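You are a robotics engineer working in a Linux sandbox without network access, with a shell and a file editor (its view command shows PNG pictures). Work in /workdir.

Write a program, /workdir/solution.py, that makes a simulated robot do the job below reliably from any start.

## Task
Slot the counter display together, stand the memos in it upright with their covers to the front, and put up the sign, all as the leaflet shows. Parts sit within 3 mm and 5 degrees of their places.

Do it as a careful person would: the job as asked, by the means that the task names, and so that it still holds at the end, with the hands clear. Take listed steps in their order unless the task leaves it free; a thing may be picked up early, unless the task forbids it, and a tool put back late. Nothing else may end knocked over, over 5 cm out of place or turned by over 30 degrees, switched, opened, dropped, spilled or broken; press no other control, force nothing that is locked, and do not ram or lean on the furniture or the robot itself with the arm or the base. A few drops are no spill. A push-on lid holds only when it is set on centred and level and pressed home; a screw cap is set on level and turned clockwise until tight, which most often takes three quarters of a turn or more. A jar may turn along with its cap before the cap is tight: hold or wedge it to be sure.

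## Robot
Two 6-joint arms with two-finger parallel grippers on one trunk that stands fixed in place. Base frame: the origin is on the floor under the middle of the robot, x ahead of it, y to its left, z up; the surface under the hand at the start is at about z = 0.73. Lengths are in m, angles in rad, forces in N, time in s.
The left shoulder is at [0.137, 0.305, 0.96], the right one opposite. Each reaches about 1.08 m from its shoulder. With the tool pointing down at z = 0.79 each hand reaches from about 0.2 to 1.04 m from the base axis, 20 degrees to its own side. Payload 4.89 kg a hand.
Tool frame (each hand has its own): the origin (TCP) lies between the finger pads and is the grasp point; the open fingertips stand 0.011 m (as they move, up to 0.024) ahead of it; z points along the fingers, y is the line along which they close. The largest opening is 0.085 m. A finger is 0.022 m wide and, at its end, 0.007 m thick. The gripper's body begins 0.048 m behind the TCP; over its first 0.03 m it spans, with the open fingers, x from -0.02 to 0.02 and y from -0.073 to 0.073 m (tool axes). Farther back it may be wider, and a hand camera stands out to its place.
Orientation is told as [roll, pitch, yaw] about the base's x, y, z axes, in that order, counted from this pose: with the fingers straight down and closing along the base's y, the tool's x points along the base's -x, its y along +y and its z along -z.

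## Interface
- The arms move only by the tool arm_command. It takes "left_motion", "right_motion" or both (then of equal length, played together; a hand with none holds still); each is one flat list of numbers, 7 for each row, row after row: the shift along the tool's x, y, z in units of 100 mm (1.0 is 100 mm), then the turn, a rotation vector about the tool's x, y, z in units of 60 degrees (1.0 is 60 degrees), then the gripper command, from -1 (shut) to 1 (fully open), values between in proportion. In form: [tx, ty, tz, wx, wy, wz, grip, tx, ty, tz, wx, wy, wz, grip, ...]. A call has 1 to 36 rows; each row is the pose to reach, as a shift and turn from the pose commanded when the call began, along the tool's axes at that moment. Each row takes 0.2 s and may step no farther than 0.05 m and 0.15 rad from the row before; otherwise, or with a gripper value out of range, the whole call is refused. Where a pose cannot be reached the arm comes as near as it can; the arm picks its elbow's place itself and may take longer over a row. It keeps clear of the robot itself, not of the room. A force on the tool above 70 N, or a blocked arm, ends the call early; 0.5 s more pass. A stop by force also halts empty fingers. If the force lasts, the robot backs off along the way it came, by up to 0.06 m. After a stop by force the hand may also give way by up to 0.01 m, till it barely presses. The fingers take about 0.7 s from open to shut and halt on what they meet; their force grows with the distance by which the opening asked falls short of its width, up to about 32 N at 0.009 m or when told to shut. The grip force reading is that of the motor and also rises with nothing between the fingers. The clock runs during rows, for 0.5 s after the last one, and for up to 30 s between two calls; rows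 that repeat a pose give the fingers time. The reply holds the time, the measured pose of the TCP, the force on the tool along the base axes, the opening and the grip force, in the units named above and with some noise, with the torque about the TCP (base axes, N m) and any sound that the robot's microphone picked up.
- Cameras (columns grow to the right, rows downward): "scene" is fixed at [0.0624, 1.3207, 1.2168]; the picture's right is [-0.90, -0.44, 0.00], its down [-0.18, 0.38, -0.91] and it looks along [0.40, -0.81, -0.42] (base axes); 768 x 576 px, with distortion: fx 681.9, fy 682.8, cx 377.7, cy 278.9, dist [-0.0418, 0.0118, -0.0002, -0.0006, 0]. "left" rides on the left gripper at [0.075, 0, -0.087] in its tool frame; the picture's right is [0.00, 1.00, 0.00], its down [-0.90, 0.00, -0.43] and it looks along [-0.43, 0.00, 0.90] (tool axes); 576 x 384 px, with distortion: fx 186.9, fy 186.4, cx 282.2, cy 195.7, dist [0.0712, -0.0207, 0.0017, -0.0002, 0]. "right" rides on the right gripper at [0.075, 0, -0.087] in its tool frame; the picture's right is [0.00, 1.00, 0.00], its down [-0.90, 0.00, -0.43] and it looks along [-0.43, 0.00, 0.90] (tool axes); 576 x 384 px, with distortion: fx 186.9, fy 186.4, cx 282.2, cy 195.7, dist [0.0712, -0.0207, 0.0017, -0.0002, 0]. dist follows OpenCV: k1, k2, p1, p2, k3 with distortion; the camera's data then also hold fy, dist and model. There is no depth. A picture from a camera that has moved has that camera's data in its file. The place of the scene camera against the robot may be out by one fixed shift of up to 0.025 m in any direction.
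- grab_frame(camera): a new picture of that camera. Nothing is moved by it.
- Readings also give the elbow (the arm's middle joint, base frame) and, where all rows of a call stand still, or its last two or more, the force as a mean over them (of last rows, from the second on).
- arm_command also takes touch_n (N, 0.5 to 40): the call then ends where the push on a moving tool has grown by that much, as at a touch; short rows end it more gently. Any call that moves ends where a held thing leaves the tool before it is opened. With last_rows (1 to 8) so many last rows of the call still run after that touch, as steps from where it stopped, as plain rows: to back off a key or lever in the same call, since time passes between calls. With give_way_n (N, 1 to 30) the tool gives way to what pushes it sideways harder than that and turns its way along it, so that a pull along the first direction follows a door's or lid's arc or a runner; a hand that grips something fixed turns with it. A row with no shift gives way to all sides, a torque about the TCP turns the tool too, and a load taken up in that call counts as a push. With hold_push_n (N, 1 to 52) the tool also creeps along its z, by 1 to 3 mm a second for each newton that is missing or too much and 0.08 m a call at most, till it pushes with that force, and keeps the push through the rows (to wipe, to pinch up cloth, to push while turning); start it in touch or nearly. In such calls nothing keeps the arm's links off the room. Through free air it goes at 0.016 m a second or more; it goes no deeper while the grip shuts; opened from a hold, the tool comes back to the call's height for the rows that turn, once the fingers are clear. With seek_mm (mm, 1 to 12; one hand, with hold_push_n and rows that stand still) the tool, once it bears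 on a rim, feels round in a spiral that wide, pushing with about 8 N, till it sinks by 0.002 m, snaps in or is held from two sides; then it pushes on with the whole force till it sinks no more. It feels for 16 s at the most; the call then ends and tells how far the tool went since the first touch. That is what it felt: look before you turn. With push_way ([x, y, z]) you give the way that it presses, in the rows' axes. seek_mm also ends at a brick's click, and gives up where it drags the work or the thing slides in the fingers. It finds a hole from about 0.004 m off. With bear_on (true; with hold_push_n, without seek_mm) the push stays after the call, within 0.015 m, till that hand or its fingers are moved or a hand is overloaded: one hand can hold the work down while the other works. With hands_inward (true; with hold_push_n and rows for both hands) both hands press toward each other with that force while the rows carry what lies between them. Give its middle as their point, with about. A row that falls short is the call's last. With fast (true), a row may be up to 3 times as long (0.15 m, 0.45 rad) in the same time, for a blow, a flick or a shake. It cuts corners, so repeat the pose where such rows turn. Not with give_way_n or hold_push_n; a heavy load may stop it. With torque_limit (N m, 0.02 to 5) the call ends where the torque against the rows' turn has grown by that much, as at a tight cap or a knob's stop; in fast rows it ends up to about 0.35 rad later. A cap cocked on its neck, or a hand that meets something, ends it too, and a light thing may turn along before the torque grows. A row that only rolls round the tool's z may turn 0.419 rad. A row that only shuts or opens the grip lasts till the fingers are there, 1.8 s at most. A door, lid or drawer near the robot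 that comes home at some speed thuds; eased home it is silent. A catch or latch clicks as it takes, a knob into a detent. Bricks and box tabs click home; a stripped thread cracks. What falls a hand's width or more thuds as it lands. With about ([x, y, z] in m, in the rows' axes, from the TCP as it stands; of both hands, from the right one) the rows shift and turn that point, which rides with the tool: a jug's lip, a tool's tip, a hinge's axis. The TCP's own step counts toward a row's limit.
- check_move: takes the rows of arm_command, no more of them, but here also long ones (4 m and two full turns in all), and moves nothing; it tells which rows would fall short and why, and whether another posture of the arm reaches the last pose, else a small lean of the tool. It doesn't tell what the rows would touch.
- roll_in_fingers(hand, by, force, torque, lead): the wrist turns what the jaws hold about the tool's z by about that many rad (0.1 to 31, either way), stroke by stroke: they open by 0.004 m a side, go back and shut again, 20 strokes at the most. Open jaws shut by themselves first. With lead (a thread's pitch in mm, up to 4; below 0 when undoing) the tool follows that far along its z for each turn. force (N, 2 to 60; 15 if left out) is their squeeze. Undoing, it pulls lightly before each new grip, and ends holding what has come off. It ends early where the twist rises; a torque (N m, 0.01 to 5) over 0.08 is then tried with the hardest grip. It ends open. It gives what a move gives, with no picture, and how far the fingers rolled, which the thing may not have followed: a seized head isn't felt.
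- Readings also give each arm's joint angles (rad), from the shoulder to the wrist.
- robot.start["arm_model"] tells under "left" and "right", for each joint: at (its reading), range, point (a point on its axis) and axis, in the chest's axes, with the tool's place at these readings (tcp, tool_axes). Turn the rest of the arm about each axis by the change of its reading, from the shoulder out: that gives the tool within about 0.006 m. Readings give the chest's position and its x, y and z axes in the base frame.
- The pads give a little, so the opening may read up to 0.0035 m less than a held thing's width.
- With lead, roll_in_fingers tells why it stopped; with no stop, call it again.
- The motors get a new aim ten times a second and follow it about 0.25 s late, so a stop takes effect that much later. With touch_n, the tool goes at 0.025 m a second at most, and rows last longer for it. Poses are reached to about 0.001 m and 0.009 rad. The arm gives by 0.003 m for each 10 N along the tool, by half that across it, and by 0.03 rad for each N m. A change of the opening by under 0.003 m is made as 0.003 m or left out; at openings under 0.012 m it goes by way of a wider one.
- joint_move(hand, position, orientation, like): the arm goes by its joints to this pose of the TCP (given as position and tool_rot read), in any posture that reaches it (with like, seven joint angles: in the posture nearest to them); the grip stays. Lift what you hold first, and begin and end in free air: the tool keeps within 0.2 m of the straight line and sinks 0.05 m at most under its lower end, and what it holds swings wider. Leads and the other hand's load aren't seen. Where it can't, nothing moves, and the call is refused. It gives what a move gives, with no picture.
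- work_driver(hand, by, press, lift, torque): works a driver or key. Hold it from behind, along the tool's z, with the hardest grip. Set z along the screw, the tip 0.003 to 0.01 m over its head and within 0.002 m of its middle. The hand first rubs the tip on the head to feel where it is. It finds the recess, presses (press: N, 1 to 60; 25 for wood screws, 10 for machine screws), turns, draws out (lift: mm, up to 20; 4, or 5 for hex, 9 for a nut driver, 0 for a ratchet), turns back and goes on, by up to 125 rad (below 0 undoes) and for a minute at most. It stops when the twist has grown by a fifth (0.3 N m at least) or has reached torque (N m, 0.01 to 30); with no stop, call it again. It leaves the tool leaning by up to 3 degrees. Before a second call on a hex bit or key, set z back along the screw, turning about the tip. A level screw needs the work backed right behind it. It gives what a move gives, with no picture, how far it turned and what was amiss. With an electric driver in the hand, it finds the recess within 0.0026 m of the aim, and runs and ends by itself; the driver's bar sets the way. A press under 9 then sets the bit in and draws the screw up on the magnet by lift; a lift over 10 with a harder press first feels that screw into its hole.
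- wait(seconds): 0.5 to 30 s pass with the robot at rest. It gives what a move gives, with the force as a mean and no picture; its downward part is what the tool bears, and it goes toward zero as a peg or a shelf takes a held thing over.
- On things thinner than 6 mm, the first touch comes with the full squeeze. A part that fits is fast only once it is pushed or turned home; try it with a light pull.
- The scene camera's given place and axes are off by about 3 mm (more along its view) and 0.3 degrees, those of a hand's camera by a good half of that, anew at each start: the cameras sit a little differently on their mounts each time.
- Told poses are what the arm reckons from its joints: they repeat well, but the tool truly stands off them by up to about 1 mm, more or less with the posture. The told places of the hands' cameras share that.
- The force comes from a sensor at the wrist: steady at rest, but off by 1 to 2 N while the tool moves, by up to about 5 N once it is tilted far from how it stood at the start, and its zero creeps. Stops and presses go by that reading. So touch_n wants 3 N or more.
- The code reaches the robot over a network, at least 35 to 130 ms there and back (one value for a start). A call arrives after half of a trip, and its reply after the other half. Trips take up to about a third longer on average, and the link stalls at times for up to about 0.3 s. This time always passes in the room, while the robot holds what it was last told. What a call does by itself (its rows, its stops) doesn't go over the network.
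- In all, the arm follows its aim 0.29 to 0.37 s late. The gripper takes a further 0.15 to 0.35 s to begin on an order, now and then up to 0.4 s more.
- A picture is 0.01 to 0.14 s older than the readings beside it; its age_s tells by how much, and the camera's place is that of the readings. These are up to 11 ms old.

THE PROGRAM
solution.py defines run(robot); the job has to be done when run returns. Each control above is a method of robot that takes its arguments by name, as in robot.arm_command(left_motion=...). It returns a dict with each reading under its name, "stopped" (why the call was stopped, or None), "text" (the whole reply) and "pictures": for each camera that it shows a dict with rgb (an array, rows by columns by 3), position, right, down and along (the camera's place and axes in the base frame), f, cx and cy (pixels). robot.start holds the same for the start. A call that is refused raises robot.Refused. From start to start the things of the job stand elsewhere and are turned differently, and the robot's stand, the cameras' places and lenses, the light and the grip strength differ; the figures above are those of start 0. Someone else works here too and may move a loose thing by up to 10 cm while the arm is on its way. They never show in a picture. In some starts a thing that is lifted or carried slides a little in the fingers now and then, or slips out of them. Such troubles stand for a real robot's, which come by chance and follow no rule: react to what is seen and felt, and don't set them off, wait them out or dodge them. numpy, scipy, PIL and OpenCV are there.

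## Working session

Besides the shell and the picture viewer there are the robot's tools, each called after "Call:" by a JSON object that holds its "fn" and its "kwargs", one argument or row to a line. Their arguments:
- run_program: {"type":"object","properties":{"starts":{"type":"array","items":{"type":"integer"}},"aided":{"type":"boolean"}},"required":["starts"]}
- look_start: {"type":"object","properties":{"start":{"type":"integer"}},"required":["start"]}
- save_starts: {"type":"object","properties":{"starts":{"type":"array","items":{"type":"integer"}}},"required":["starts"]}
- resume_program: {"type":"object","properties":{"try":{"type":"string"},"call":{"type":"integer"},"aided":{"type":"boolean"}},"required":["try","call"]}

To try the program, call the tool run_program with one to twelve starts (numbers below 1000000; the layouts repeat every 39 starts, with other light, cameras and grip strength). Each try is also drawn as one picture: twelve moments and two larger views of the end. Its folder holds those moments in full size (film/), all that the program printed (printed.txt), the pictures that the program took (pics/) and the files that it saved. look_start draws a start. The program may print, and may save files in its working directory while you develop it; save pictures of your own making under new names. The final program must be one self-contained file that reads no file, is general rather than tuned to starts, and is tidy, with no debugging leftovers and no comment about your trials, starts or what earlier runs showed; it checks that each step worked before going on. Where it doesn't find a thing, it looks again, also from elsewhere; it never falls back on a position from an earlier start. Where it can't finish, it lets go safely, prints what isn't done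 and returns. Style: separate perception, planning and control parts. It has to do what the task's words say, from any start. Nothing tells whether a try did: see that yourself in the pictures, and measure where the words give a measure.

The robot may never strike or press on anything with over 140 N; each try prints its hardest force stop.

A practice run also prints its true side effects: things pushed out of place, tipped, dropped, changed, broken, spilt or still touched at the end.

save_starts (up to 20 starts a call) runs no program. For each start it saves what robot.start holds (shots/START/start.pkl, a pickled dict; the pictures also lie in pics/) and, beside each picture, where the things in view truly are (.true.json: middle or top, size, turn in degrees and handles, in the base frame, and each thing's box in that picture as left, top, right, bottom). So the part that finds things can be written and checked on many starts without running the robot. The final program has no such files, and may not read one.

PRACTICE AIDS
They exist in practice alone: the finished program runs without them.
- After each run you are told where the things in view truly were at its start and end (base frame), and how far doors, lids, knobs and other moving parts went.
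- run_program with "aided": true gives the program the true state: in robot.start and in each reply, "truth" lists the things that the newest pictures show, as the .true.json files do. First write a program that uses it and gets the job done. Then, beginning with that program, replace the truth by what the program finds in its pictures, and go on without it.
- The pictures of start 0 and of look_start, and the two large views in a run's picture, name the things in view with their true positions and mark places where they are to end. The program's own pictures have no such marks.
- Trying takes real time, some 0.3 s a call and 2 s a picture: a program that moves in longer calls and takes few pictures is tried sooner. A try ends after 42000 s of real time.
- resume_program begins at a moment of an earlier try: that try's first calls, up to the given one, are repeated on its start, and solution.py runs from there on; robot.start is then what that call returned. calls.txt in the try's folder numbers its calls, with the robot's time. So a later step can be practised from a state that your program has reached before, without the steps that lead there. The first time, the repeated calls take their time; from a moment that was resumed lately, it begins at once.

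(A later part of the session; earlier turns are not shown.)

```bash
cd /workdir && cat src/h_job.py
```

```text
class Lookout:
    """Moves the arms about the room, and keeps the scene up to date with their cameras."""

    SCANS = ((("right", 0.42, -0.28, 0, 5), ("right", 0.62, -0.14, 0, 15), ("right", 0.42, 0.06, 0, 5),
              ("left", 0.36, 0.58, 0, 5), ("left", 0.54, 0.60, 0, 0), ("left", 0.64, 0.20, 0, 20), ("left", 0.45, 0.28, 0, 0)),
             (("left", 0.56, 0.42, 0, 10), ("left", 0.42, 0.72, 0, 0), ("left", 0.70, 0.26, 0, 10), ("left", 0.32, 0.40, 0, 15),
              ("right", 0.56, 0.04, 0, 10), ("right", 0.70, 0.0, -45, 15), ("right", 0.62, -0.32, 0, 0)))
    HIGH = 1.16

    def __init__(self, robot):
        self.rig, self.scene = Rig(robot), Scene()
        self.planner = Planner(self.scene, self.rig.hands)

    def take_route(self, hand, route, duty):
        if route is None:
            raise Trouble("there is no free way for the arm")
        hand.duty = WORKING
        if self.rig.swing(hand, route):
            raise Trouble("the arm was stopped on its way")
        hand.duty = duty

    def move(self, hand, goal):
        self.take_route(hand, self.planner.route(hand, goal), WORKING)

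    def park(self, hand):
        """Take a hand to its rest; the other one goes first if it bars the way."""
        if hand.duty is not RESTING:
            route, other = self.planner.route(hand, self.planner.rest(hand)), self.rig.other(hand)
            if route is None:
                self.take_route(other, self.planner.route(other, self.planner.rest(other)), RESTING)
                route = self.planner.route(hand, self.planner.rest(hand))
            self.take_route(hand, route, RESTING)

    def travel(self, hand, goal):
        """Take a hand to a pose, with the other one out of the way unless it holds something."""
        if not self.rig.other(hand).load:
            self.park(self.rig.other(hand))
        self.move(hand, goal)

    def post_watcher(self, worker, part, poses, tools):
        """Have the other hand's camera watch a part from the side, if it can."""
        helper = self.rig.other(worker)
        if helper.duty is not WATCHING:
            helper.asked = WIDEST
            route = self.planner.watch_route(worker, part, poses, tools)
            note('watcher', route and mm(inv(poses[-1]) @ helper.arm.tool(route[-1]) @ pose(CAMERA_PLACE))[:3])
            if route:
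                self.take_route(helper, route, WATCHING)

    def pictures(self, worker):
        """Views of the work from the hand that does it, from the one that watches and from the scene camera."""
        watchers = [hand for hand in self.rig.hands if hand.duty is WATCHING]
        return [self.rig.look(worker, firm=True)] + [self.rig.look(camera) for camera in watchers + [None]]

    def look_from(self, points, toward, distance=0.3):
        found = self.planner.overview(points, toward, distance)
        if found is None:
            return []
        self.travel(*found)
        return [self.rig.look(found[0])]

    def look_round(self, root):
        """Close views of a stand from its front and from its back."""
        points = Boxes.join(b.boxes for b in self.scene.group(root)).corners()
        return [view for toward in ((0.15, -0.6, 1), (-0.15, 0.6, 1))
                for view in self.look_from(points, root.pose[:3, :3] @ toward)]

    def get_up(self):
        """Calibrate the hands' cameras, and raise the arms from where they start."""
        rig = self.rig
        for hand in rig.hands:
            align_hand_camera(View(rig.robot.start["pictures"][hand.side], hand.mount, Boxes()), hand.pose)
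            rig.go(hand, shifted(hand.aim, (self.HIGH - hand.aim[2, 3]) * UP))
        for hand in rig.hands[::-1]:
            rig.swing(hand, [hand.arm.joints(self.planner.rest(hand))])

    def scan(self, attempt):
        """Find the stands from high above, from other spots at each attempt. Returns the views."""
        hands, views = {hand.side: hand for hand in self.rig.hands}, []
        aside = 0.03 * min(attempt, 1) * np.array([np.cos(2.4 * attempt), np.sin(2.4 * attempt), 0])
        self.scene.forget()
        for scan in self.SCANS:
            for side, x, y, yaw, tilt in scan:
                self.travel(hands[side], pointing(aside + (x, y, self.HIGH), yaw * DEG, tilt * DEG))
                views.append(self.rig.look(hands[side]))
            if self.scene.discover(views, max(0.52, 0.6 - 0.03 * attempt)):
                return views
        raise Trouble("not found: " + ", ".join(s.name for s in Scene.STANDS if s not in self.scene.stands))

    def survey(self, attempt):
        """Find everything, take a close look at the parts, and calibrate the scene camera."""
        scene, far, close, fixed = self.scene, self.scan(attempt), [], []
        scene.fit_all(far)
        for shape in (SHORT_RACK, LONG_RACK, UPRIGHT_RACK, BASE, RAIL_RACK):
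            root = scene.stands[shape]
            views = self.look_round(root)
            if not scene.track(views, root, spread(15, 6, 0, 0, 0, 2)):
                self.relocate(root)
                far, views = [], self.look_round(root)
            close += views
            fixed.append(self.rig.look())
        scene.read_memos(close)
        scene.read_name_rail(close)
        scene.fit_all(far + close)
        note('mounts', *[mm(h.mount.local) for h in self.rig.hands], *scene.fitter.match(close, scene.bodies))
        note('found', *[x for b in scene.stands.values() for x in (b.shape.name[:2], mm(b.local)[[0, 1, 5]].round(), scene.fitter.match(close, [b]).share)])
        for hand in self.rig.hands:
            self.park(hand)
        scene.align_camera(fixed + [self.rig.look()])
        self.rig.calibrated = True

    def relocate(self, root):
        """Find a stand that may have been moved, looking from one place after another. Returns whether it has."""
        before = root.pose
        views = [self.rig.look()] if self.rig.calibrated else []
        for k, toward in enumerate(((-0.3, 0.4, 1), (-0.3, -0.4, 1), (0.1, 0, 1), (-0.8, 0, 1))):
            views += self.look_from(root.boxes.corners(), toward, 0.42)
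            if k and self.scene.find_again(views, root):
                self.scene.track(views, root)
                return norm(carry(root.pose @ inv(before), root.boxes.corners()) - root.boxes.corners(), axis=1).max() > 0.006
        raise Trouble(f"the {root.shape.name} is not to be found")

    def confirm(self, views, root):
        """Bring a stand up to date. If the views do not show it, find it and have the step planned anew."""
        if not self.scene.track(views, root):
            if self.relocate(root):
                raise Trouble(f"the {root.shape.name} has been moved")
            self.scene.good_share[root.shape] *= 0.8
            raise Trouble(f"the {root.shape.name} was hard to see")

    def watch(self, views):
        """If the views do not show all stands where they were, find them and have the step planned anew."""
        for root, share in self.scene.out_of_place(views):
            least, self.scene.least_share[root.shape] = self.scene.least_share[root.shape], 0.8 * share
            if self.relocate(root):
                self.scene.least_share[root.shape] = least
                raise Trouble(f"the {root.shape.name} has been moved")
            raise Trouble(f"the {root.shape.name} was hard to see")


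class Job(Lookout):
    """Works through the leaflet's steps: look, plan, move, check."""

    TRIES = 10
    PULL = 7
    PRESSES = (14, 14, 14, 18, 18, 22, 26, 30)
    HELD_PLAY = spread(1, 0.15, 1, 0.2, 0.7, 0.2)
    NUDGES = ((0, 0), (0, 0), (0, 1), (0, -1), (1, 0), (-1, 0), (0, 0), (0, 2), (0, -2))

    def __init__(self, robot):
        super().__init__(robot)
        self.steps = leaflet_steps()
        self.lost = {}

    def holder(self):
        return next((hand for hand in self.rig.hands if hand.load), None)

    def close_on(self, pick, goal):
        """Bring the open fingers from near by over a part, and shut them on it."""
        rig, hand, part = self.rig, pick.hand, pick.part
        if rig.go(hand, goal, 0.01, touch_n=5):
            raise Trouble("the fingers met something")
        rig.settle(hand, goal, lambda tool: norm(twist(inv(goal) @ tool) / spread(3, 0.6, 3, 0.6, 1, 0.6)))
        rig.grip(hand, 0)
        note('gripped', hand.opening * 1000, hand.force, mm(inv(goal) @ hand.pose))
        if hand.opening < THINNEST:
            raise Trouble("the fingers shut on nothing")
        held = inv(pick.grasp) @ untwist(twist(pick.grasp @ inv(hand.pose) @ part.pose) * IN_PLANE)
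        part.hand_to(hand.frame, self.HELD_PLAY)
        part.local = part.seat = held
        hand.load = part

    def approach(self, pick):
        """Bring a hand over the part that it is to take, and look. Returns the last view."""
        hand, part = pick.hand, pick.part
        root = part.lineage()[-1]
        hand.asked = HANDLING[part.shape].approach * MM
        self.travel(hand, self.planner.highest(hand, squared(part) @ pick.grasp, 0.09))
        views = self.pictures(hand)
        self.confirm(views[:1], root)
        self.watch(views)
        if self.rig.go(hand, shifted(squared(part) @ pick.grasp, Planner.LIFT * UP), 0.02, touch_n=5):
            raise Trouble("the hand met something")
        view = self.rig.look(hand, firm=True)
        self.confirm([view], root)
        return view

    def take(self, pick, step, attempt):
        """Take a part out of its rack, or out of the display where it sits badly."""
        rig, scene, hand, part = self.rig, self.scene, pick.hand, pick.part
        before = self.approach(pick)
        stand, seat, play = part.parent, part.seat, part.play
        step.origin = step.origin or (stand, seat, play)
        others = [b for b in scene.group(stand) if b is not part]
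        shown = scene.fitter.match([before], others)
        goal, lean = squared(part) @ pick.grasp, twist(inv(seat) @ part.local)[4]
        note('lean', mm(inv(seat) @ part.local))
        self.close_on(pick, goal)
        if part.shape is SIGN:
            # Leaning outward, the post wedges in its hole and lifts the light rack.
            rig.go(hand, part.pose @ pose((0, 0, 0.01), (0, (-1.5 - attempt % 2) * DEG - lean, 0))
                   @ pose((0, 0, -0.01)) @ inv(part.local))
        lifted = shifted(hand.aim, (step.entry + 0.006 if stand.shape is BASE else Planner.LIFT) * UP)
        held_back = rig.go(hand, lifted, 0.008, touch_n=self.PULL)
        still = scene.fitter.match([rig.look(hand, firm=True)], others)
        note('lifted', hand.force, *shown, *still)
        if held_back or still.share < 0.4 * shown.share:
            rig.go(hand, goal, 0.005, touch_n=self.PULL + 3)
            self.let_go(hand, stand, seat, play)
            raise Trouble(f"the part holds fast in the {stand.shape.name}")

    def put_back(self, hand, step, attempt):
        """Return the held part to its rack."""
        part, (stand, seat, play) = hand.load, step.origin
        self.travel(hand, self.planner.highest(hand, stand.pose @ seat @ inv(part.local), 0.09))
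        poses = raised(stand.pose @ seat, 0.09, Planner.LIFT, 0)
        self.post_watcher(hand, part, poses, poses @ inv(part.local))
        self.sight(hand, stand, clear=True)
        self.rig.go(hand, shifted(stand.pose @ seat @ inv(part.local), (Planner.LIFT + 0.008) * UP), 0.01, touch_n=4)
        self.sight(hand, stand, clear=True)
        self.aim(hand, stand.pose @ seat @ pose(Planner.LIFT * UP), self.NUDGES[attempt % len(self.NUDGES)])
        self.rig.lower(hand, Planner.LIFT, 6)
        self.sight(hand, stand, clear=False)
        if (inv(stand.pose @ seat) @ part.pose)[2, 3] > 0.006:
            raise Trouble("the part does not go back into its rack")
        self.let_go(hand, stand, seat, play)

    def let_go(self, hand, stand, seat, play):
        """Leave the held part in a seat of a stand, and draw the hand up."""
        part, hand.load = hand.load, None
        part.parent, part.local, part.seat, part.play = stand, seat, seat, play
        self.rig.grip(hand, HANDLING[part.shape].release * MM)
        self.rig.go(hand, self.planner.highest(hand, hand.aim, 0.04), 0.012)

    def find_load(self, views, hand):
        """Find how the part now sits in the fingers. Returns how far it has slid or turned there."""
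        part, span = hand.load, spread(10, 0, 14, 0, 8, 0)
        before, pivot = part.boxes.corners(), pose(inv(part.local)[:3, 3])
        if self.scene.locate(views, part, span, pivot) < 0.45:
            turns = [pivot @ pose(turn=turn * DEG * Y) @ inv(pivot) for turn in (-45, -30, -15, 15, 30, 45)]
            self.scene.locate(views, part, span, pivot, part.local @ turns)
        part.seat = part.local
        return norm(part.boxes.corners() - before, axis=1).max()

    def hand_over(self, giver, step):
        """Pass the part to the other hand, if that can then bring it to its seat. Returns whether it did."""
        meeting = self.planner.meeting(giver.pick(), step)
        if meeting is None:
            return False
        rig, (held_out, pick), part = self.rig, meeting, giver.load
        note('handover', mm(held_out), mm(pick.grasp))
        self.travel(giver, held_out)
        pick.hand.asked = HANDLING[part.shape].approach * MM
        self.travel(pick.hand, backed(part.pose @ pick.grasp, 0.05)[0])
        part.play = spread(1, 1, 1, 0.3, 0.7, 0.3)
        self.find_load(self.pictures(pick.hand), giver)
        rig.go(pick.hand, backed(part.pose @ pick.grasp, 0.035)[0])
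        self.close_on(pick, part.pose @ pick.grasp)
        giver.load = None
        rig.grip(giver, HANDLING[part.shape].approach * MM)
        rig.go(giver, backed(giver.aim, 0.05)[0], 0.015)
        return True

    def sight(self, hand, stand, clear):
        """Measure the held part against a stand. Returns how far it has moved in the fingers.

        Only while it is clear of everything is a stand searched for that is not where it was.
        """
        views = self.pictures(hand)
        if clear:
            self.confirm(views, stand)
            self.watch(views)
        else:
            self.scene.track(views, stand)
        moved = self.find_load(views, hand)
        self.scene.fit(views, self.scene.group(stand) + [hand.load])
        note('held', moved * 1000, mm(inv(hand.load.seat) @ hand.load.local))
        return moved

    def setting(self, hand, step):
        setting = self.planner.setting(hand.pick(), step)
        if setting is None:
            raise Trouble("the part cannot be brought to its seat as it is held")
        return setting

    def bring(self, hand, step):
        """Bring the part to just over its seat, with the other hand watching."""
        part, base = hand.load, self.scene.stands[BASE]
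        seat = base.pose @ self.setting(hand, step).seat
        top = max(b.boxes.corners()[:, 2].max() for b in self.scene.group(base))
        self.travel(hand, self.planner.highest(hand, seat @ inv(part.local), top + 0.025 - seat[2, 3]))
        poses = np.array([part.pose, *raised(seat, step.entry, 0)])
        self.post_watcher(hand, part, poses, poses @ inv(part.local))
        self.sight(hand, base, clear=True)
        over = base.pose @ self.setting(hand, step).seat @ step.way_in(step.entry + 0.006)
        if self.rig.go(hand, over @ inv(part.local), 0.01, touch_n=4):
            raise Trouble("the part met something over its seat")

    def height(self, step):
        """How high the step's part stands over its seat."""
        return (inv(self.scene.stands[BASE].pose @ step.home) @ step.part.pose)[2, 3]

    def aim(self, hand, aimed, nudge):
        """Set the held part exactly at a pose over the mouth of a slot, or a nudge beside it."""
        part, slack = hand.load, np.array(FITS[hand.load.shape].slack) * MM
        points, aimed = part.shape.boxes.corners() * (1, 0, 0.5), aimed @ pose((*(1.5 * slack * nudge), 0))
        self.rig.settle(hand, aimed @ inv(part.local),
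                        lambda tool: (abs(carry(inv(aimed) @ tool @ part.local, points) - points)[:, :2] / slack).max())
        note('aimed', nudge, mm(inv(aimed) @ part.pose))

    def slide(self, hand, step, goal):
        """Move the held part along its way in to a height, and look. Returns whether it went as it should."""
        fit, start, base = FITS[step.shape], self.height(step), self.scene.stands[BASE]
        seat = base.pose @ step.home
        planned = seat @ step.way_in(start)
        error = twist(inv(planned) @ hand.load.pose) * fit.steer * (start < step.entry - 0.01)
        way = np.linspace(start, goal, int(abs(start - goal) / 0.0015) + 2)[1:]
        shares = ramp(abs(way - start), 0, min(0.004, abs(goal - start)))
        self.rig.follow(hand, [seat @ step.way_in(h) @ untwist(-share * error) @ inv(planned) @ hand.aim
                               for h, share in zip(way, shares)], touch_n=fit.push if goal < start else self.PULL)
        moved = self.sight(hand, base, clear=False)
        note('slid', goal * 1000, mm(inv(base.pose @ step.home) @ hand.load.pose), hand.force, moved * 1000)
        return moved < 0.003 and self.height(step) < start - 0.0015

    def insert(self, hand, step, early):
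        """Lower the part into its seat from halt to halt. Returns whether it got far enough to be let go."""
        fit = FITS[step.shape]
        goals = [halt * MM for halt in fit.halts if halt * MM > early + 0.004] + [early or -0.004]

        def descend():
            for goal in goals:
                while self.height(step) > max(goal + 0.003, 0.0012):
                    if not self.slide(hand, step, goal):
                        return

        descend()
        for _ in range(fit.lifts):
            if fit.engaged * MM < self.height(step) < step.entry - 0.01:
                self.slide(hand, step, self.height(step) + 0.014)
                descend()
        return self.height(step) < fit.engaged * MM

    def withdraw(self, hand):
        """Lift a hand straight up until it is clear of everything. A part that holds fast is left behind."""
        start, heights = hand.aim, np.arange(0, 0.13, 0.004)
        gaps = hand.tool().gaps_at(raised(start, *heights), self.scene.obstacles([hand.load]), 0.01)
        clear = self.planner.highest(hand, start, heights[gaps < 0.003].max(initial=0) + 0.008)
        if self.rig.go(hand, clear, 0.005, touch_n=self.PULL) and hand.load:
            self.rig.go(hand, start, 0.003, touch_n=self.PULL + 3)
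            self.lose(hand.load)
            raise Trouble("the part holds fast")

    def misfit(self, step):
        """How far each corner of the step's part is from its place, in the seat's axes."""
        corners = step.shape.boxes.corners()
        return carry(inv(step.home) @ step.part.local, corners) - corners

    def press(self, step, force, avoid):
        """Push the part down with the shut fingertips: a rail at its higher end, or across from a spot to avoid.

        Returns the hand that did it, the spot along the part, and how high the part was felt to stand there.
        """
        part, rig = step.part, self.rig
        slope = (inv(step.home) @ part.local)[2, 0]
        end = np.clip(slope / 0.012, -1, 1) if avoid is None else -np.copysign(1, avoid)
        x = {UPRIGHT: 0.019, RAIL: 0.09 * end, NAME_RAIL: 0.09 * end}.get(part.shape, 0)
        depth = np.clip(self.height(step) + slope * x, 0, 0.014)
        found = self.planner.pressing(part, x, depth)
        if found is None:
            raise Trouble("there is no room to press the part home")
        hand, tool = found
        hand.asked = 0
        (self.move if hand.duty is WORKING else self.travel)(hand, shifted(tool, 0.02 * UP))
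        rig.settle(hand, shifted(tool, 0.008 * UP), lambda now: norm((now - tool)[:2, 3]) / 0.001)
        rig.lower(hand, 0.01 + depth + force * 0.0003, force)
        spot = (inv(part.pose) @ tool)[0, 3]
        felt = self.height(step) + slope * spot + (hand.pose - tool)[2, 3]
        note('pressed', hand.side, force, 'at', spot * 1000, 'felt', felt * 1000, hand.force)
        part.local = part.seat = shifted(step.home, max(felt, 0) * UP)
        rig.go(hand, self.planner.highest(hand, tool, 0.02), 0.015)
        return hand, spot, felt

    def inspect(self, views, step):
        """Find the step's part in the display, in or over its seat. Returns whether it is to be seen there."""
        part, span = step.part, FITS[step.shape].search
        share = self.scene.locate(views, part, span, pose(part.shape.boxes.corners().mean(0)),
                                  raised(step.home, 0, span[2]), step.home[2, 3])
        part.seat = part.local
        note('sits', part.shape.name, share, self.misfit(step).mean(0) * 1000, self.misfit(step)[:, 2].max() * 1000, mm(inv(step.home) @ part.local)[3:])
        return share > 0.33

    def sits_well(self, step, height):
        """Whether the part is in its place, and less than a height over it. A snug slot holds it square."""
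        error = untwist(twist(inv(step.home) @ step.part.local) * (IN_PLANE if FITS[step.shape].snug else 1))
        middle = step.shape.boxes.corners()[:, 2].max() / 2 * UP
        return (self.misfit(step)[:, 2].max() < height and norm((carry(error, middle) - middle)[:2]) < 0.003
                and norm(twist(error)[3:]) < 4 * DEG)

    def set_in(self, hand, step, attempt):
        """Put the held part in its seat."""
        base = self.scene.stands[BASE]
        self.bring(hand, step)
        for nudge in self.NUDGES[3 * (attempt % 3):][:3]:
            self.sight(hand, base, clear=True)
            step.home, early = self.setting(hand, step)
            self.aim(hand, base.pose @ step.home @ step.way_in(step.entry + 0.004), nudge)
            if self.insert(hand, step, early):
                self.let_go(hand, base, inv(base.pose) @ step.part.pose, FITS[step.shape].play)
                return
            self.withdraw(hand)
        raise Trouble("the part does not go in")

    def finish(self, hand, step):
        """Look at the part in the display, and press it down for as long as it stands too high.

        The more presses in a row have felt it to be down, the higher it may look in the pictures.
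        """
        part, fit, down = step.part, FITS[step.shape], []
        for force in (*self.PRESSES, None):
            self.post_watcher(hand, part, part.pose[None], hand.pose[None])
            views = self.pictures(hand)
            self.scene.track(views, part.parent)
            if not self.inspect(views, step):
                self.lose(part)
                raise Trouble("the part is not to be seen in its place")
            allowed = (0.0009 if fit.snug else 0.002, 0.002, 0.0035, np.inf)[min(len(down), 3)]
            if self.sits_well(step, allowed if force else max(allowed, 0.003)):
                part.local, part.seat = step.home if fit.snug else part.local, step.home
                return
            if not force or self.height(step) > (fit.engaged + 1) * MM:
                break
            hand, spot, felt = self.press(step, force, down[-1] if down else None)
            down = down + [spot] if abs(felt) < 0.002 else []
        step.stuck = not any(later.done for later in self.steps[self.steps.index(step):])
        raise Trouble("the part does not sit in its place")

    def shift_base(self):
        """Slide the base a little where that brings its seats within easy reach."""
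        base, rig = self.scene.stands[BASE], self.rig
        move = self.planner.base_move([step for step in self.steps if not step.done])
        if move is None:
            return
        (pick, goal), hand = move, move[0].hand
        note('shift', hand.side, mm(pick.grasp), mm(inv(base.pose) @ goal))
        self.approach(pick)
        self.close_on(pick, base.pose @ pick.grasp)
        try:
            rig.go(hand, shifted(hand.aim, 0.005 * UP))
            rig.go(hand, shifted(goal @ inv(base.local), 0.005 * UP), 0.008)
            rig.go(hand, goal @ inv(base.local), 0.002)
        finally:
            self.let_go(hand, None, standing(*base.pose[:2, 3], TABLE_Z, heading(base.pose)), None)
        self.confirm(self.pictures(hand), base)

    def lose(self, part):
        """Take note that a part has to be looked for."""
        note('DROP', part.shape.name, mm(part.pose))
        self.lost[part] = part.pose
        self.scene.bodies.remove(part)
        for hand in self.rig.hands:
            hand.load = None if hand.load is part else hand.load

    def find_lost(self, step):
        """Find the step's part where it may have dropped to: in its rack or in the display."""
        part, base = step.part, self.scene.stands[BASE]
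        places = [step.origin, (base, step.home, FITS[step.shape].play)]
        for stand, seat, play in sorted(places, key=lambda at: norm((at[0].pose @ at[1] - self.lost[part])[:2, 3])):
            views = self.look_round(stand) + [self.rig.look()]
            self.confirm(views, stand)
            part.parent, part.local, part.seat, part.play = stand, seat, seat, play
            if (self.inspect(views, step) if stand is base else
                    self.scene.locate(views, part, spread(10, 0, 14, 0, 8, 0), floor=seat[2, 3]) > 0.36):
                self.scene.bodies.append(part)
                del self.lost[part]
                return
        raise Trouble("the part is not to be found")

    def fetch(self, step, attempt):
        """Take a part for the step."""
        kind = step.shape, step.colour
        parts = [step.part] if step.part else [b for b in self.scene.unused() if (b.shape, b.colour) == kind]
        pick, step.stuck = self.planner.fetch(step, parts), False
        if pick is None:
            raise Trouble("no hand can bring the part to its seat")
        note('==', step.name, pick.hand.side, mm(pick.grasp))
        step.part = pick.part
        step.picks.append(pick)
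        self.take(pick, step, attempt)

    def carry_out(self, step, attempt):
        """Go on with a step from wherever it stands."""
        if step.part in self.lost:
            self.find_lost(step)
        placed = step.part and step.part.parent is self.scene.stands[BASE] and not step.stuck
        if self.holder() is None and not placed:
            self.fetch(step, attempt)
        if self.holder() and self.planner.setting(self.holder().pick(), step) is None:
            if not self.hand_over(self.holder(), step):
                self.put_back(self.holder(), step, attempt)
                raise Trouble("the part has to be taken anew")
        hand = self.holder() or next((hand for hand in self.rig.hands if hand.duty is WORKING), self.rig.hands[0])
        if hand.load:
            self.set_in(hand, step, attempt)
        self.finish(hand, step)
        step.done = True

    def recover(self):
        """Take note of a part that has slipped out, and get the hands free of whatever they have run into."""
        for hand in self.rig.hands:
            if hand.load and hand.opening < THINNEST:
                self.lose(hand.load)
        for hand in self.rig.hands:
            if hand.duty is WORKING:
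                if not hand.load:
                    self.rig.grip(hand, max(hand.asked, 0.016))
                self.withdraw(hand)

    def insist(self, name, action):
        """Try something until it works. Returns whether it did."""
        for attempt in range(self.TRIES):
            try:
                note('STATE', _keep(self))
                if attempt:
                    self.recover()
                action(attempt)
                return True
            except Trouble as trouble:
                print(f"{name}: {trouble}")
                note('TROUBLE', name, trouble)
        return False

    def assemble(self):
        """Work through the steps that are still open, in their order. Returns whether all were done."""
        return all(step.done or self.insist(step.name, lambda attempt: self.carry_out(step, attempt))
                   for step in self.steps)

    def review(self):
        """Look the display over, and open the steps again whose parts are no longer to be seen in it."""
        base = self.scene.stands[BASE]
        views = self.look_round(base) + [self.rig.look()]
        self.confirm(views, base)
        for step in self.steps:
            share, count = self.scene.fitter.match(views, [step.part])
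            note('review', step.name, share, count)
            step.done = count < 30 or share > 0.3

    def clear_away(self, attempt):
        """Put back what is still in a hand, and take both hands to their rests."""
        if self.holder():
            self.put_back(self.holder(), next(step for step in self.steps if not step.done), attempt)
        for hand in self.rig.hands:
            self.park(hand)

    def do(self):
        self.get_up()
        if self.insist("survey", self.survey):
            self.insist("base", lambda attempt: self.shift_base())
            if self.assemble() and self.insist("last look", lambda attempt: self.review()):
                self.assemble()
        self.insist("clearing away", self.clear_away)
        left = [step.name for step in self.steps if not step.done]
        print("Not done: " + ", ".join(left) if left else "The display is complete.")


def run(robot):
    Job(robot).do()
```

```bash
cd /workdir && cat src/g_control.py && cat src/e_scene.py
```

```text
# ======================================================================================
# Control
# ======================================================================================

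ROW_SHIFT, ROW_TURN, MOST_ROWS = 0.04, 0.13, 36
THINNEST = 0.0008
RESTING, WORKING, WATCHING = "resting", "working", "watching"


class Trouble(Exception):
    """A move or a check did not go as planned."""


class Hand:
    """One arm: where it is told to be, where it reads itself to be, and what it holds."""

    def __init__(self, side, start):
        self.side = side
        self.arm = Arm(start["arm_model"][side], np.array(start["chest position"]))
        self.mount = Mount(spread(1.8, 1.8, 2.5, 0.18, 0.18, 0.18))
        self.frame = Body(None, np.eye(4))
        self.load, self.duty = None, RESTING
        self.read(start)
        self.aim, self.asked = self.pose, self.opening

    @property
    def pose(self):
        return self.frame.local

    @property
    def joints(self):
        return self.arm.joints(self.pose)

    def read(self, reply):
        turn = Rotation.from_euler("xyz", reply[self.side + "_tool_rot"]).as_matrix() @ FINGERS_DOWN
        self.frame.local = pose(reply[self.side + "_position"], turn)
        self.opening = float(np.clip(reply[self.side + "_grip_width"], 0, WIDEST))
        self.force = np.array(reply[self.side + "_force"])

    def tool(self, loaded=True):
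        """The gripper, with what it holds, in the tool frame."""
        load = [self.load.shape.boxes.at(self.load.local)] if loaded and self.load else []
        return Boxes.join([gripper_boxes(max(self.opening, self.asked)), *load])

    def pick(self):
        """How the hand holds its load."""
        return Pick(self, self.load, inv(self.load.local))

    def boxes(self, round_gripper, round_arm, at=None):
        """The gripper and the arm with these margins, where they are or at one or several tool poses."""
        at = self.pose if at is None else at
        return Boxes.join([gripper_boxes(self.opening).grown(round_gripper).at(at),
                           self.arm.links(self.arm.joints(at)).grown(round_arm)])


class Rig:
    """The robot's controls: rows of poses, the grip and the cameras."""

    def __init__(self, robot):
        self.robot = robot
        self.hands = [Hand(side, robot.start) for side in ("left", "right")]
        self.scene_mount = Mount(spread(15, 15, 15, 0.4, 0.4, 0.4))
        self.calibrated = False
        self.dither = np.random.default_rng(0)

    def other(self, hand):
        return self.hands[hand is self.hands[0]]

    def view(self, hand, picture, firm=False):
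        """A picture from a hand's camera, or with no hand from the scene camera."""
        mount = hand.mount if hand else self.scene_mount
        if self.calibrated:
            play = spread(0.5, 0.3, 0.3, 0.04, 0.04, 0.04) if firm else spread(1.3, 1.3, 1.3, *[0.1 if hand else 0.03] * 3)
            mount = Mount(play, mount.local, firm)
        boxes = [gripper_boxes(h.opening, with_camera=False).at(h.pose).grown(0.0007) if h is hand
                 else h.boxes(0.0015, 0.006) for h in self.hands]
        return View(picture, mount, Boxes.join(boxes))

    def look(self, hand=None, firm=False):
        camera = hand.side if hand else "scene"
        return self.view(hand, self.robot.grab_frame(camera=camera)["pictures"][camera], firm)

    def follow(self, hand, poses, opening=None, **options):
        """Lead the tool through the poses, one row each. Returns why it was stopped, if it was."""
        hand.asked = hand.asked if opening is None else opening
        grip = float(np.clip(2 * hand.asked / WIDEST - 1, -1, 1))
        for first in range(0, len(poses), MOST_ROWS):
            batch = poses[first:first + MOST_ROWS]
            steps = [twist(inv(hand.aim) @ T) for T in batch]
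            rows = [float(v) for s in steps for v in (*s[:3] / 0.1, *s[3:] / (60 * DEG), grip)]
            try:
                reply = self.robot.arm_command(**{hand.side + "_motion": rows}, **options)
            except self.robot.Refused as refusal:
                raise Trouble(f"a move was refused ({refusal})") from None
            for each in self.hands:
                each.read(reply)
            miss = twist(inv(hand.pose) @ batch[-1])
            astray = reply["stopped"] or norm(miss[:3]) > 0.004 or norm(miss[3:]) > 0.03
            hand.aim = hand.pose if astray else batch[-1]
            for each in self.hands:
                if each.load and each.opening < THINNEST:
                    raise Trouble(f"the {each.load.shape.name} has left the fingers")
            if reply["stopped"]:
                note('stopped', reply["stopped"], hand.force)
                return reply["stopped"]
            if astray and any("out of reach" in name for name in reply):
                raise Trouble("the arm has fallen short of its aim")
        return None

    def go(self, hand, goal, step=ROW_SHIFT, **options):
        """Move the tool straight to a pose."""
        return self.follow(hand, line(hand.aim, goal, step, ROW_TURN), **options)

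    def swing(self, hand, postures, **options):
        """Move the arm through joint postures."""
        poses = []
        for a, b in zip([hand.arm.joints(hand.aim)] + postures, postures):
            fine = hand.arm.tool(np.linspace(a, b, 41))
            steps = np.array([twist(D) for D in inv(fine[:-1]) @ fine[1:]])
            rows = 40 * max(norm(steps[:, :3], axis=1).max() / ROW_SHIFT, norm(steps[:, 3:], axis=1).max() / ROW_TURN)
            poses += list(hand.arm.tool(np.linspace(a, b, int(rows) + 2)[1:]))
        return self.follow(hand, poses, **options)

    def grip(self, hand, opening):
        """Open or shut the fingers where the hand is."""
        self.follow(hand, [hand.aim] * 4, opening)

    def settle(self, hand, goal, misfit, tries=8):
        """Bring the tool so near a pose that the misfit of its reading is under 1.

        The arm comes to rest on a coarse grid of poses, so the aim is varied a little from try to try.
        """
        self.go(hand, goal, 0.02)
        bias, most = np.zeros(6), spread(2, 2, 2, 0.7, 0.7, 0.7)
        for k in range(tries):
            if misfit(hand.pose) < 1 + 0.15 * k:
                break
            bias = np.clip(bias + 0.5 * twist(inv(hand.pose) @ goal), -most, most)
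            self.go(hand, goal @ untwist(bias + self.dither.uniform(-1, 1, 6) * spread(0.7, 0.3, 0, 0.15, 0.1, 0.1)))
        note('settle', k, misfit(hand.pose))

    def lower(self, hand, depth, touch):
        """Let the tool slowly straight down until it meets something. Returns whether it did."""
        return bool(self.go(hand, shifted(hand.aim, -depth * UP), 0.0015, touch_n=touch))
class Scene:
    """What is known of the things on the table, and the ways to bring that up to date from pictures."""

    ON_TABLE = spread(3, 3, 0, 0, 0, 1)
    AREA = (0.05, -0.7), (1.35, 1.2)
    STANDS = (RAIL_RACK, LONG_RACK, SHORT_RACK, UPRIGHT_RACK, BASE, LEAFLET)

    def __init__(self):
        self.bodies = []
        self.stands = {}
        self.fitter = Fitter(self.bodies)
        self.least_share = {shape: 0.18 if shape is LEAFLET else 0.3 for shape in self.STANDS}
        self.good_share = dict.fromkeys(self.STANDS, 0.42)

    def group(self, root):
        """A stand, followed by what it carries."""
        return [root] + [b for b in self.bodies if root in b.lineage()[1:]]

    def borne_out(self, views, root):
        """How well the views show a stand with what it carries, leaving out the white rails, which glare hides."""
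        return self.fitter.match(views, [b for b in self.group(root) if b.shape is not RAIL])

    def obstacles(self, without=()):
        return Boxes.join(b.boxes for b in self.bodies if b not in without)

    def unused(self):
        """The parts that are not yet in the display."""
        return [b for b in self.bodies if b not in self.stands.values() and b.parent is not self.stands[BASE]]

    def skyline(self):
        """The height of the tallest thing of the kit that stands on the table."""
        stands = [root for root in self.stands.values() if root.shape is not LEAFLET]
        return max([b.boxes.corners()[:, 2].max() for root in stands for b in self.group(root)], default=TABLE_Z)

    def footprint(self, further=()):
        """The outline round all stands, inside which there is sure to be table, and round further points."""
        corners = np.concatenate([np.reshape(further, (-1, 3))] + [root.boxes.corners() for root in self.stands.values()])
        return cv2.convexHull(corners[:, :2].astype(np.float32))

    def forget(self):
        self.bodies.clear()
        self.stands.clear()

    def discover(self, views, enough):
        """Look for the stands that are still missing: the racks, the base and the leaflet."""
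        survey = Survey(views, *self.AREA)
        for shape in self.STANDS:
            if shape not in self.stands:
                root = Body(shape, np.eye(4))
                members = [root] + [Body(part, seat, root, RACK_PLAY[part]) for part, seat in RACK_SEATS.get(shape, [])]
                if self.place(members, survey, np.arange(0, 360, 4) * DEG, enough):
                    self.stands[shape] = root
                    self.bodies += members
        return len(self.stands) == len(self.STANDS)

    def find_again(self, views, root):
        """Look for a stand round the place where it was last seen."""
        middle, yaws = root.pose[:2, 3], heading(root.pose) + np.arange(-60, 61, 3) * DEG
        return self.place(self.group(root), Survey(views, middle - 0.34, middle + 0.34), yaws, 0.6)

    def place(self, members, survey, yaws, enough):
        """Put a stand, with what it carries, where the survey's pictures show it best, if that scores enough."""
        root, others = members[0], self.obstacles(members)
        layout = [(b.shape, inv(root.pose) @ b.pose) for b in members]
        scored = []
        before = root.local
        for colours, root.local in survey.places(layout, 14, yaws):
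            if len(scored) < 6 and root.boxes.gap(others) > -0.012:
                views = nearest_views(survey.views, root, 4)
                self.fitter.search(views, members, root, spread(12, 12, 0, 0, 0, 4), tries=1500)
                self.fitter.refine(views, members, {root: self.ON_TABLE}, widths=(1.5, 1.0))
                scored.append((self.fitter.match(views, members).share + 0.5 * colours, colours, root.local))
        note('place', root.shape.name, *['%.2f/%.2f(%d,%d,%d)' % (s - c / 2, c, *(twist(T)[[0, 1, 5]] / [MM, MM, DEG])) for s, c, T in scored])
        score, _, best = max(scored, key=lambda entry: entry[0], default=(0, 0, before))
        root.local = best if score > enough else before
        return score > enough

    def fit(self, views, bodies, widths=(1.5, 1.0, 0.7, 0.7)):
        """Refine the bodies, and the cameras' mounts with them, each within its play."""
        movers = list(bodies) + [view.mount for view in views]
        plays = {m: self.ON_TABLE if m.play is None else m.play for m in movers}
        return self.fitter.refine(views, bodies, plays, {m: m.seat for m in movers if m.play is not None}, widths)

    def fit_all(self, views):
        """Refine everything at once, with the cameras' mounts taken anew."""
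        for view in views:
            view.mount.local = view.mount.seat
        self.fit(views, self.bodies, (2.5, 2.0, 1.5))
        self.fit(views, self.bodies)

    def track(self, views, root, span=spread(10, 6, 0, 0, 0, 1.5)):
        """Bring a stand and what it carries up to date. False if the views do not show it where it was."""
        group = self.group(root)
        before = {mover: mover.local for mover in group + [view.mount for view in views]}
        leading = [view for view in views if view.mount.firm] or views
        self.fitter.search(leading, group, root, span, tries=2500)
        for view in views:
            if view not in leading:
                self.fitter.search([view], group, view.mount, spread(3, 3, 3), tries=500)
        self.fit(views, group, (2.0, 1.5, 1.0, 0.7))
        match = self.borne_out(views, root)
        note('track', root.shape.name, *match, mm(inv(before[root]) @ root.local)[[0, 1, 5]], *[x for v in views[:3] for x in ('|', *self.fitter.match([v], group), mm(inv(v.mount.seat) @ v.mount.local)[:3].round(1))])
        if match.share < self.good_share[root.shape]:
            note('lost', root.shape.name, *match)
            for mover, local in before.items():
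                mover.local = local
        return match.share >= self.good_share[root.shape]

    def locate(self, views, part, span, pivot=np.eye(4), others=(), floor=-np.inf):
        """Find a part within a span of where it is thought to be, or of one of the other poses given.

        It is moved far only if that fits better, and never under the floor, a height in its carrier's frame.
        Returns the share of its edges that are borne out.
        """
        start, found = part.local, []
        for (k, part.local), searched in itertools.product(enumerate((start, *others)), (False, True)):
            if searched:
                self.fitter.search(views, [part], part, span, pivot)
            self.fitter.refine(views, [part], {part: part.play})
            sunk = ramp(floor - part.shape.boxes.at(part.local).corners()[:, 2].min(), 0.0015, 0.004)
            found.append((self.fitter.match(views, [part]).share - 0.04 * (searched + (k > 0)) - sunk, part.local))
        share, part.local = max(found, key=lambda entry: entry[0])
        note('locate', part.shape.name, *[s for s, T in found], mm(inv(start) @ part.local), *['%.2f/%d' % self.fitter.match([v], [part]) for v in views])
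        return share

    def out_of_place(self, views):
        """The stands, with their shares of edges borne out, that the views should show well but do not."""
        matches = {root: self.borne_out(views, root) for root in self.stands.values()}
        note('stands', *['%.2f/%d' % m for m in matches.values()])
        return [(root, share) for root, (share, count) in matches.items()
                if count > 100 and share < self.least_share[root.shape]]

    def align_camera(self, views):
        """Find how the scene camera truly stands, from those of its views that the arms hide least."""
        views = sorted(views, key=lambda view: self.fitter.match([view], self.bodies).count)[-2:]
        mount = views[0].mount
        self.fitter.search(views, self.bodies, mount, spread(30, 30, 30))
        self.fitter.refine(views, self.bodies, {mount: mount.play}, widths=(2, 1.5, 1, 0.7, 0.7))
        note('scene camera', mm(mount.local), *self.fitter.match(views, self.bodies))

    def face_hues(self, views, body, xs, side, zs):
        """For each view that faces it, a patch of one face of a part (x by z), not a number where hidden."""
        depth = side * (body.shape.boxes.halves[0, 1] / MM + 0.2)
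        points = carry(body.pose, np.array(list(itertools.product(xs, [depth], zs))) * MM)
        for view in views:
            if side * body.pose[:3, 1] @ unit(view.pose[:3, 3] - points.mean(0)) > 0.15:
                hues = view.sample(view.hues, view.project(points))
                hues[~view.sees(points, self.obstacles([body]).grown(0.002))] = np.nan
                yield hues.reshape(len(xs), len(zs), 3)

    def lettering(self, views, body, side, xs, zs):
        """How much a band on one face of a part ripples with print."""
        ripples = [abs(np.diff(patch[..., 0].mean(1), 2)) for patch in self.face_hues(views, body, xs, side, zs)]
        return np.nanmean(np.concatenate(ripples + [np.full(1, 0.03)]))

    def read_memos(self, views):
        """Turn each memo so that its cover is the face with the title, and give it its colour.

        Where the two faces look much alike, its neighbours in the rack decide.
        """
        for rack in (self.stands[LONG_RACK], self.stands[SHORT_RACK]):
            memos = self.group(rack)[1:]
            front, back = np.log([[self.lettering(views, memo, side, range(-24, 25, 3), range(112, 118))
                                   for memo in memos] for side in (-1, 1)])
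            note('memo', front - back)
            for memo, doubt in zip(memos, back - front + np.mean(back - front)):
                memo.seat = memo.local = memo.seat @ standing(0, 0, 0, np.pi * (doubt > 0))
            self.track(nearest_views(views, rack, 4), rack, spread(7, 2, 0, 0, 0, 1))
        memos, angles = [b for b in self.bodies if b.shape is MEMO], []
        for memo in memos:
            patches = [p.reshape(-1, 3) for side in (-1, 1)
                       for p in self.face_hues(views, memo, range(-24, 25, 6), side, range(84, 123, 4))]
            _, red, yellow = np.nanmedian(np.concatenate(patches + [np.zeros((1, 3))]), 0)
            angles.append(wrap(np.arctan2(yellow, red) - 70 * DEG))
        note('colours', np.sort(angles) / DEG + 70)
        for rank, k in enumerate(np.argsort(angles)):
            memos[k].colour = ("purple", "orange", "teal")[rank * 3 // len(memos)]

    def read_name_rail(self, views):
        """Turn the name rail so that its front is the face with the lettering."""
        rail = next(b for b in self.bodies if b.shape is NAME_RAIL)
        front, back = (self.lettering(views, rail, side, range(-39, 40, 3), range(20, 30)) for side in (-1, 1))
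        note('lettering', front, back)
        rail.seat = rail.local = rail.seat @ standing(0, 0, 0, np.pi * (back > max(0.065, 2 * front)))


def align_hand_camera(view, tool):
    """Find how a hand's camera truly sits, from the open gripper in its picture and the tool's pose."""
    fitter, gripper, mount = Fitter([]), [Body(gripper_outline(), tool)], view.mount
    fitter.search([view], gripper, mount, spread(6, 6, 7), tries=40000)
    fitter.refine([view], gripper, {mount: mount.play}, {mount: mount.seat})
    note('fingers', mm(mount.local), *fitter.match([view], gripper))
    if fitter.match([view], gripper).share > 0.45:
        mount.seat, mount.play = mount.local, spread(0.2, 0.4, 0.3, 0.1, 0.08, 0.08)
    mount.local = mount.seat


def nearest_views(views, body, count):
    """The views that show a body largest."""
    points = body.boxes.corners()

    def size(view):
        return view.sees(points, Boxes()).mean() * view.focal[0] / norm(view.pose[:3, 3] - points.mean(0))

    return sorted(views, key=size, reverse=True)[:count]
```

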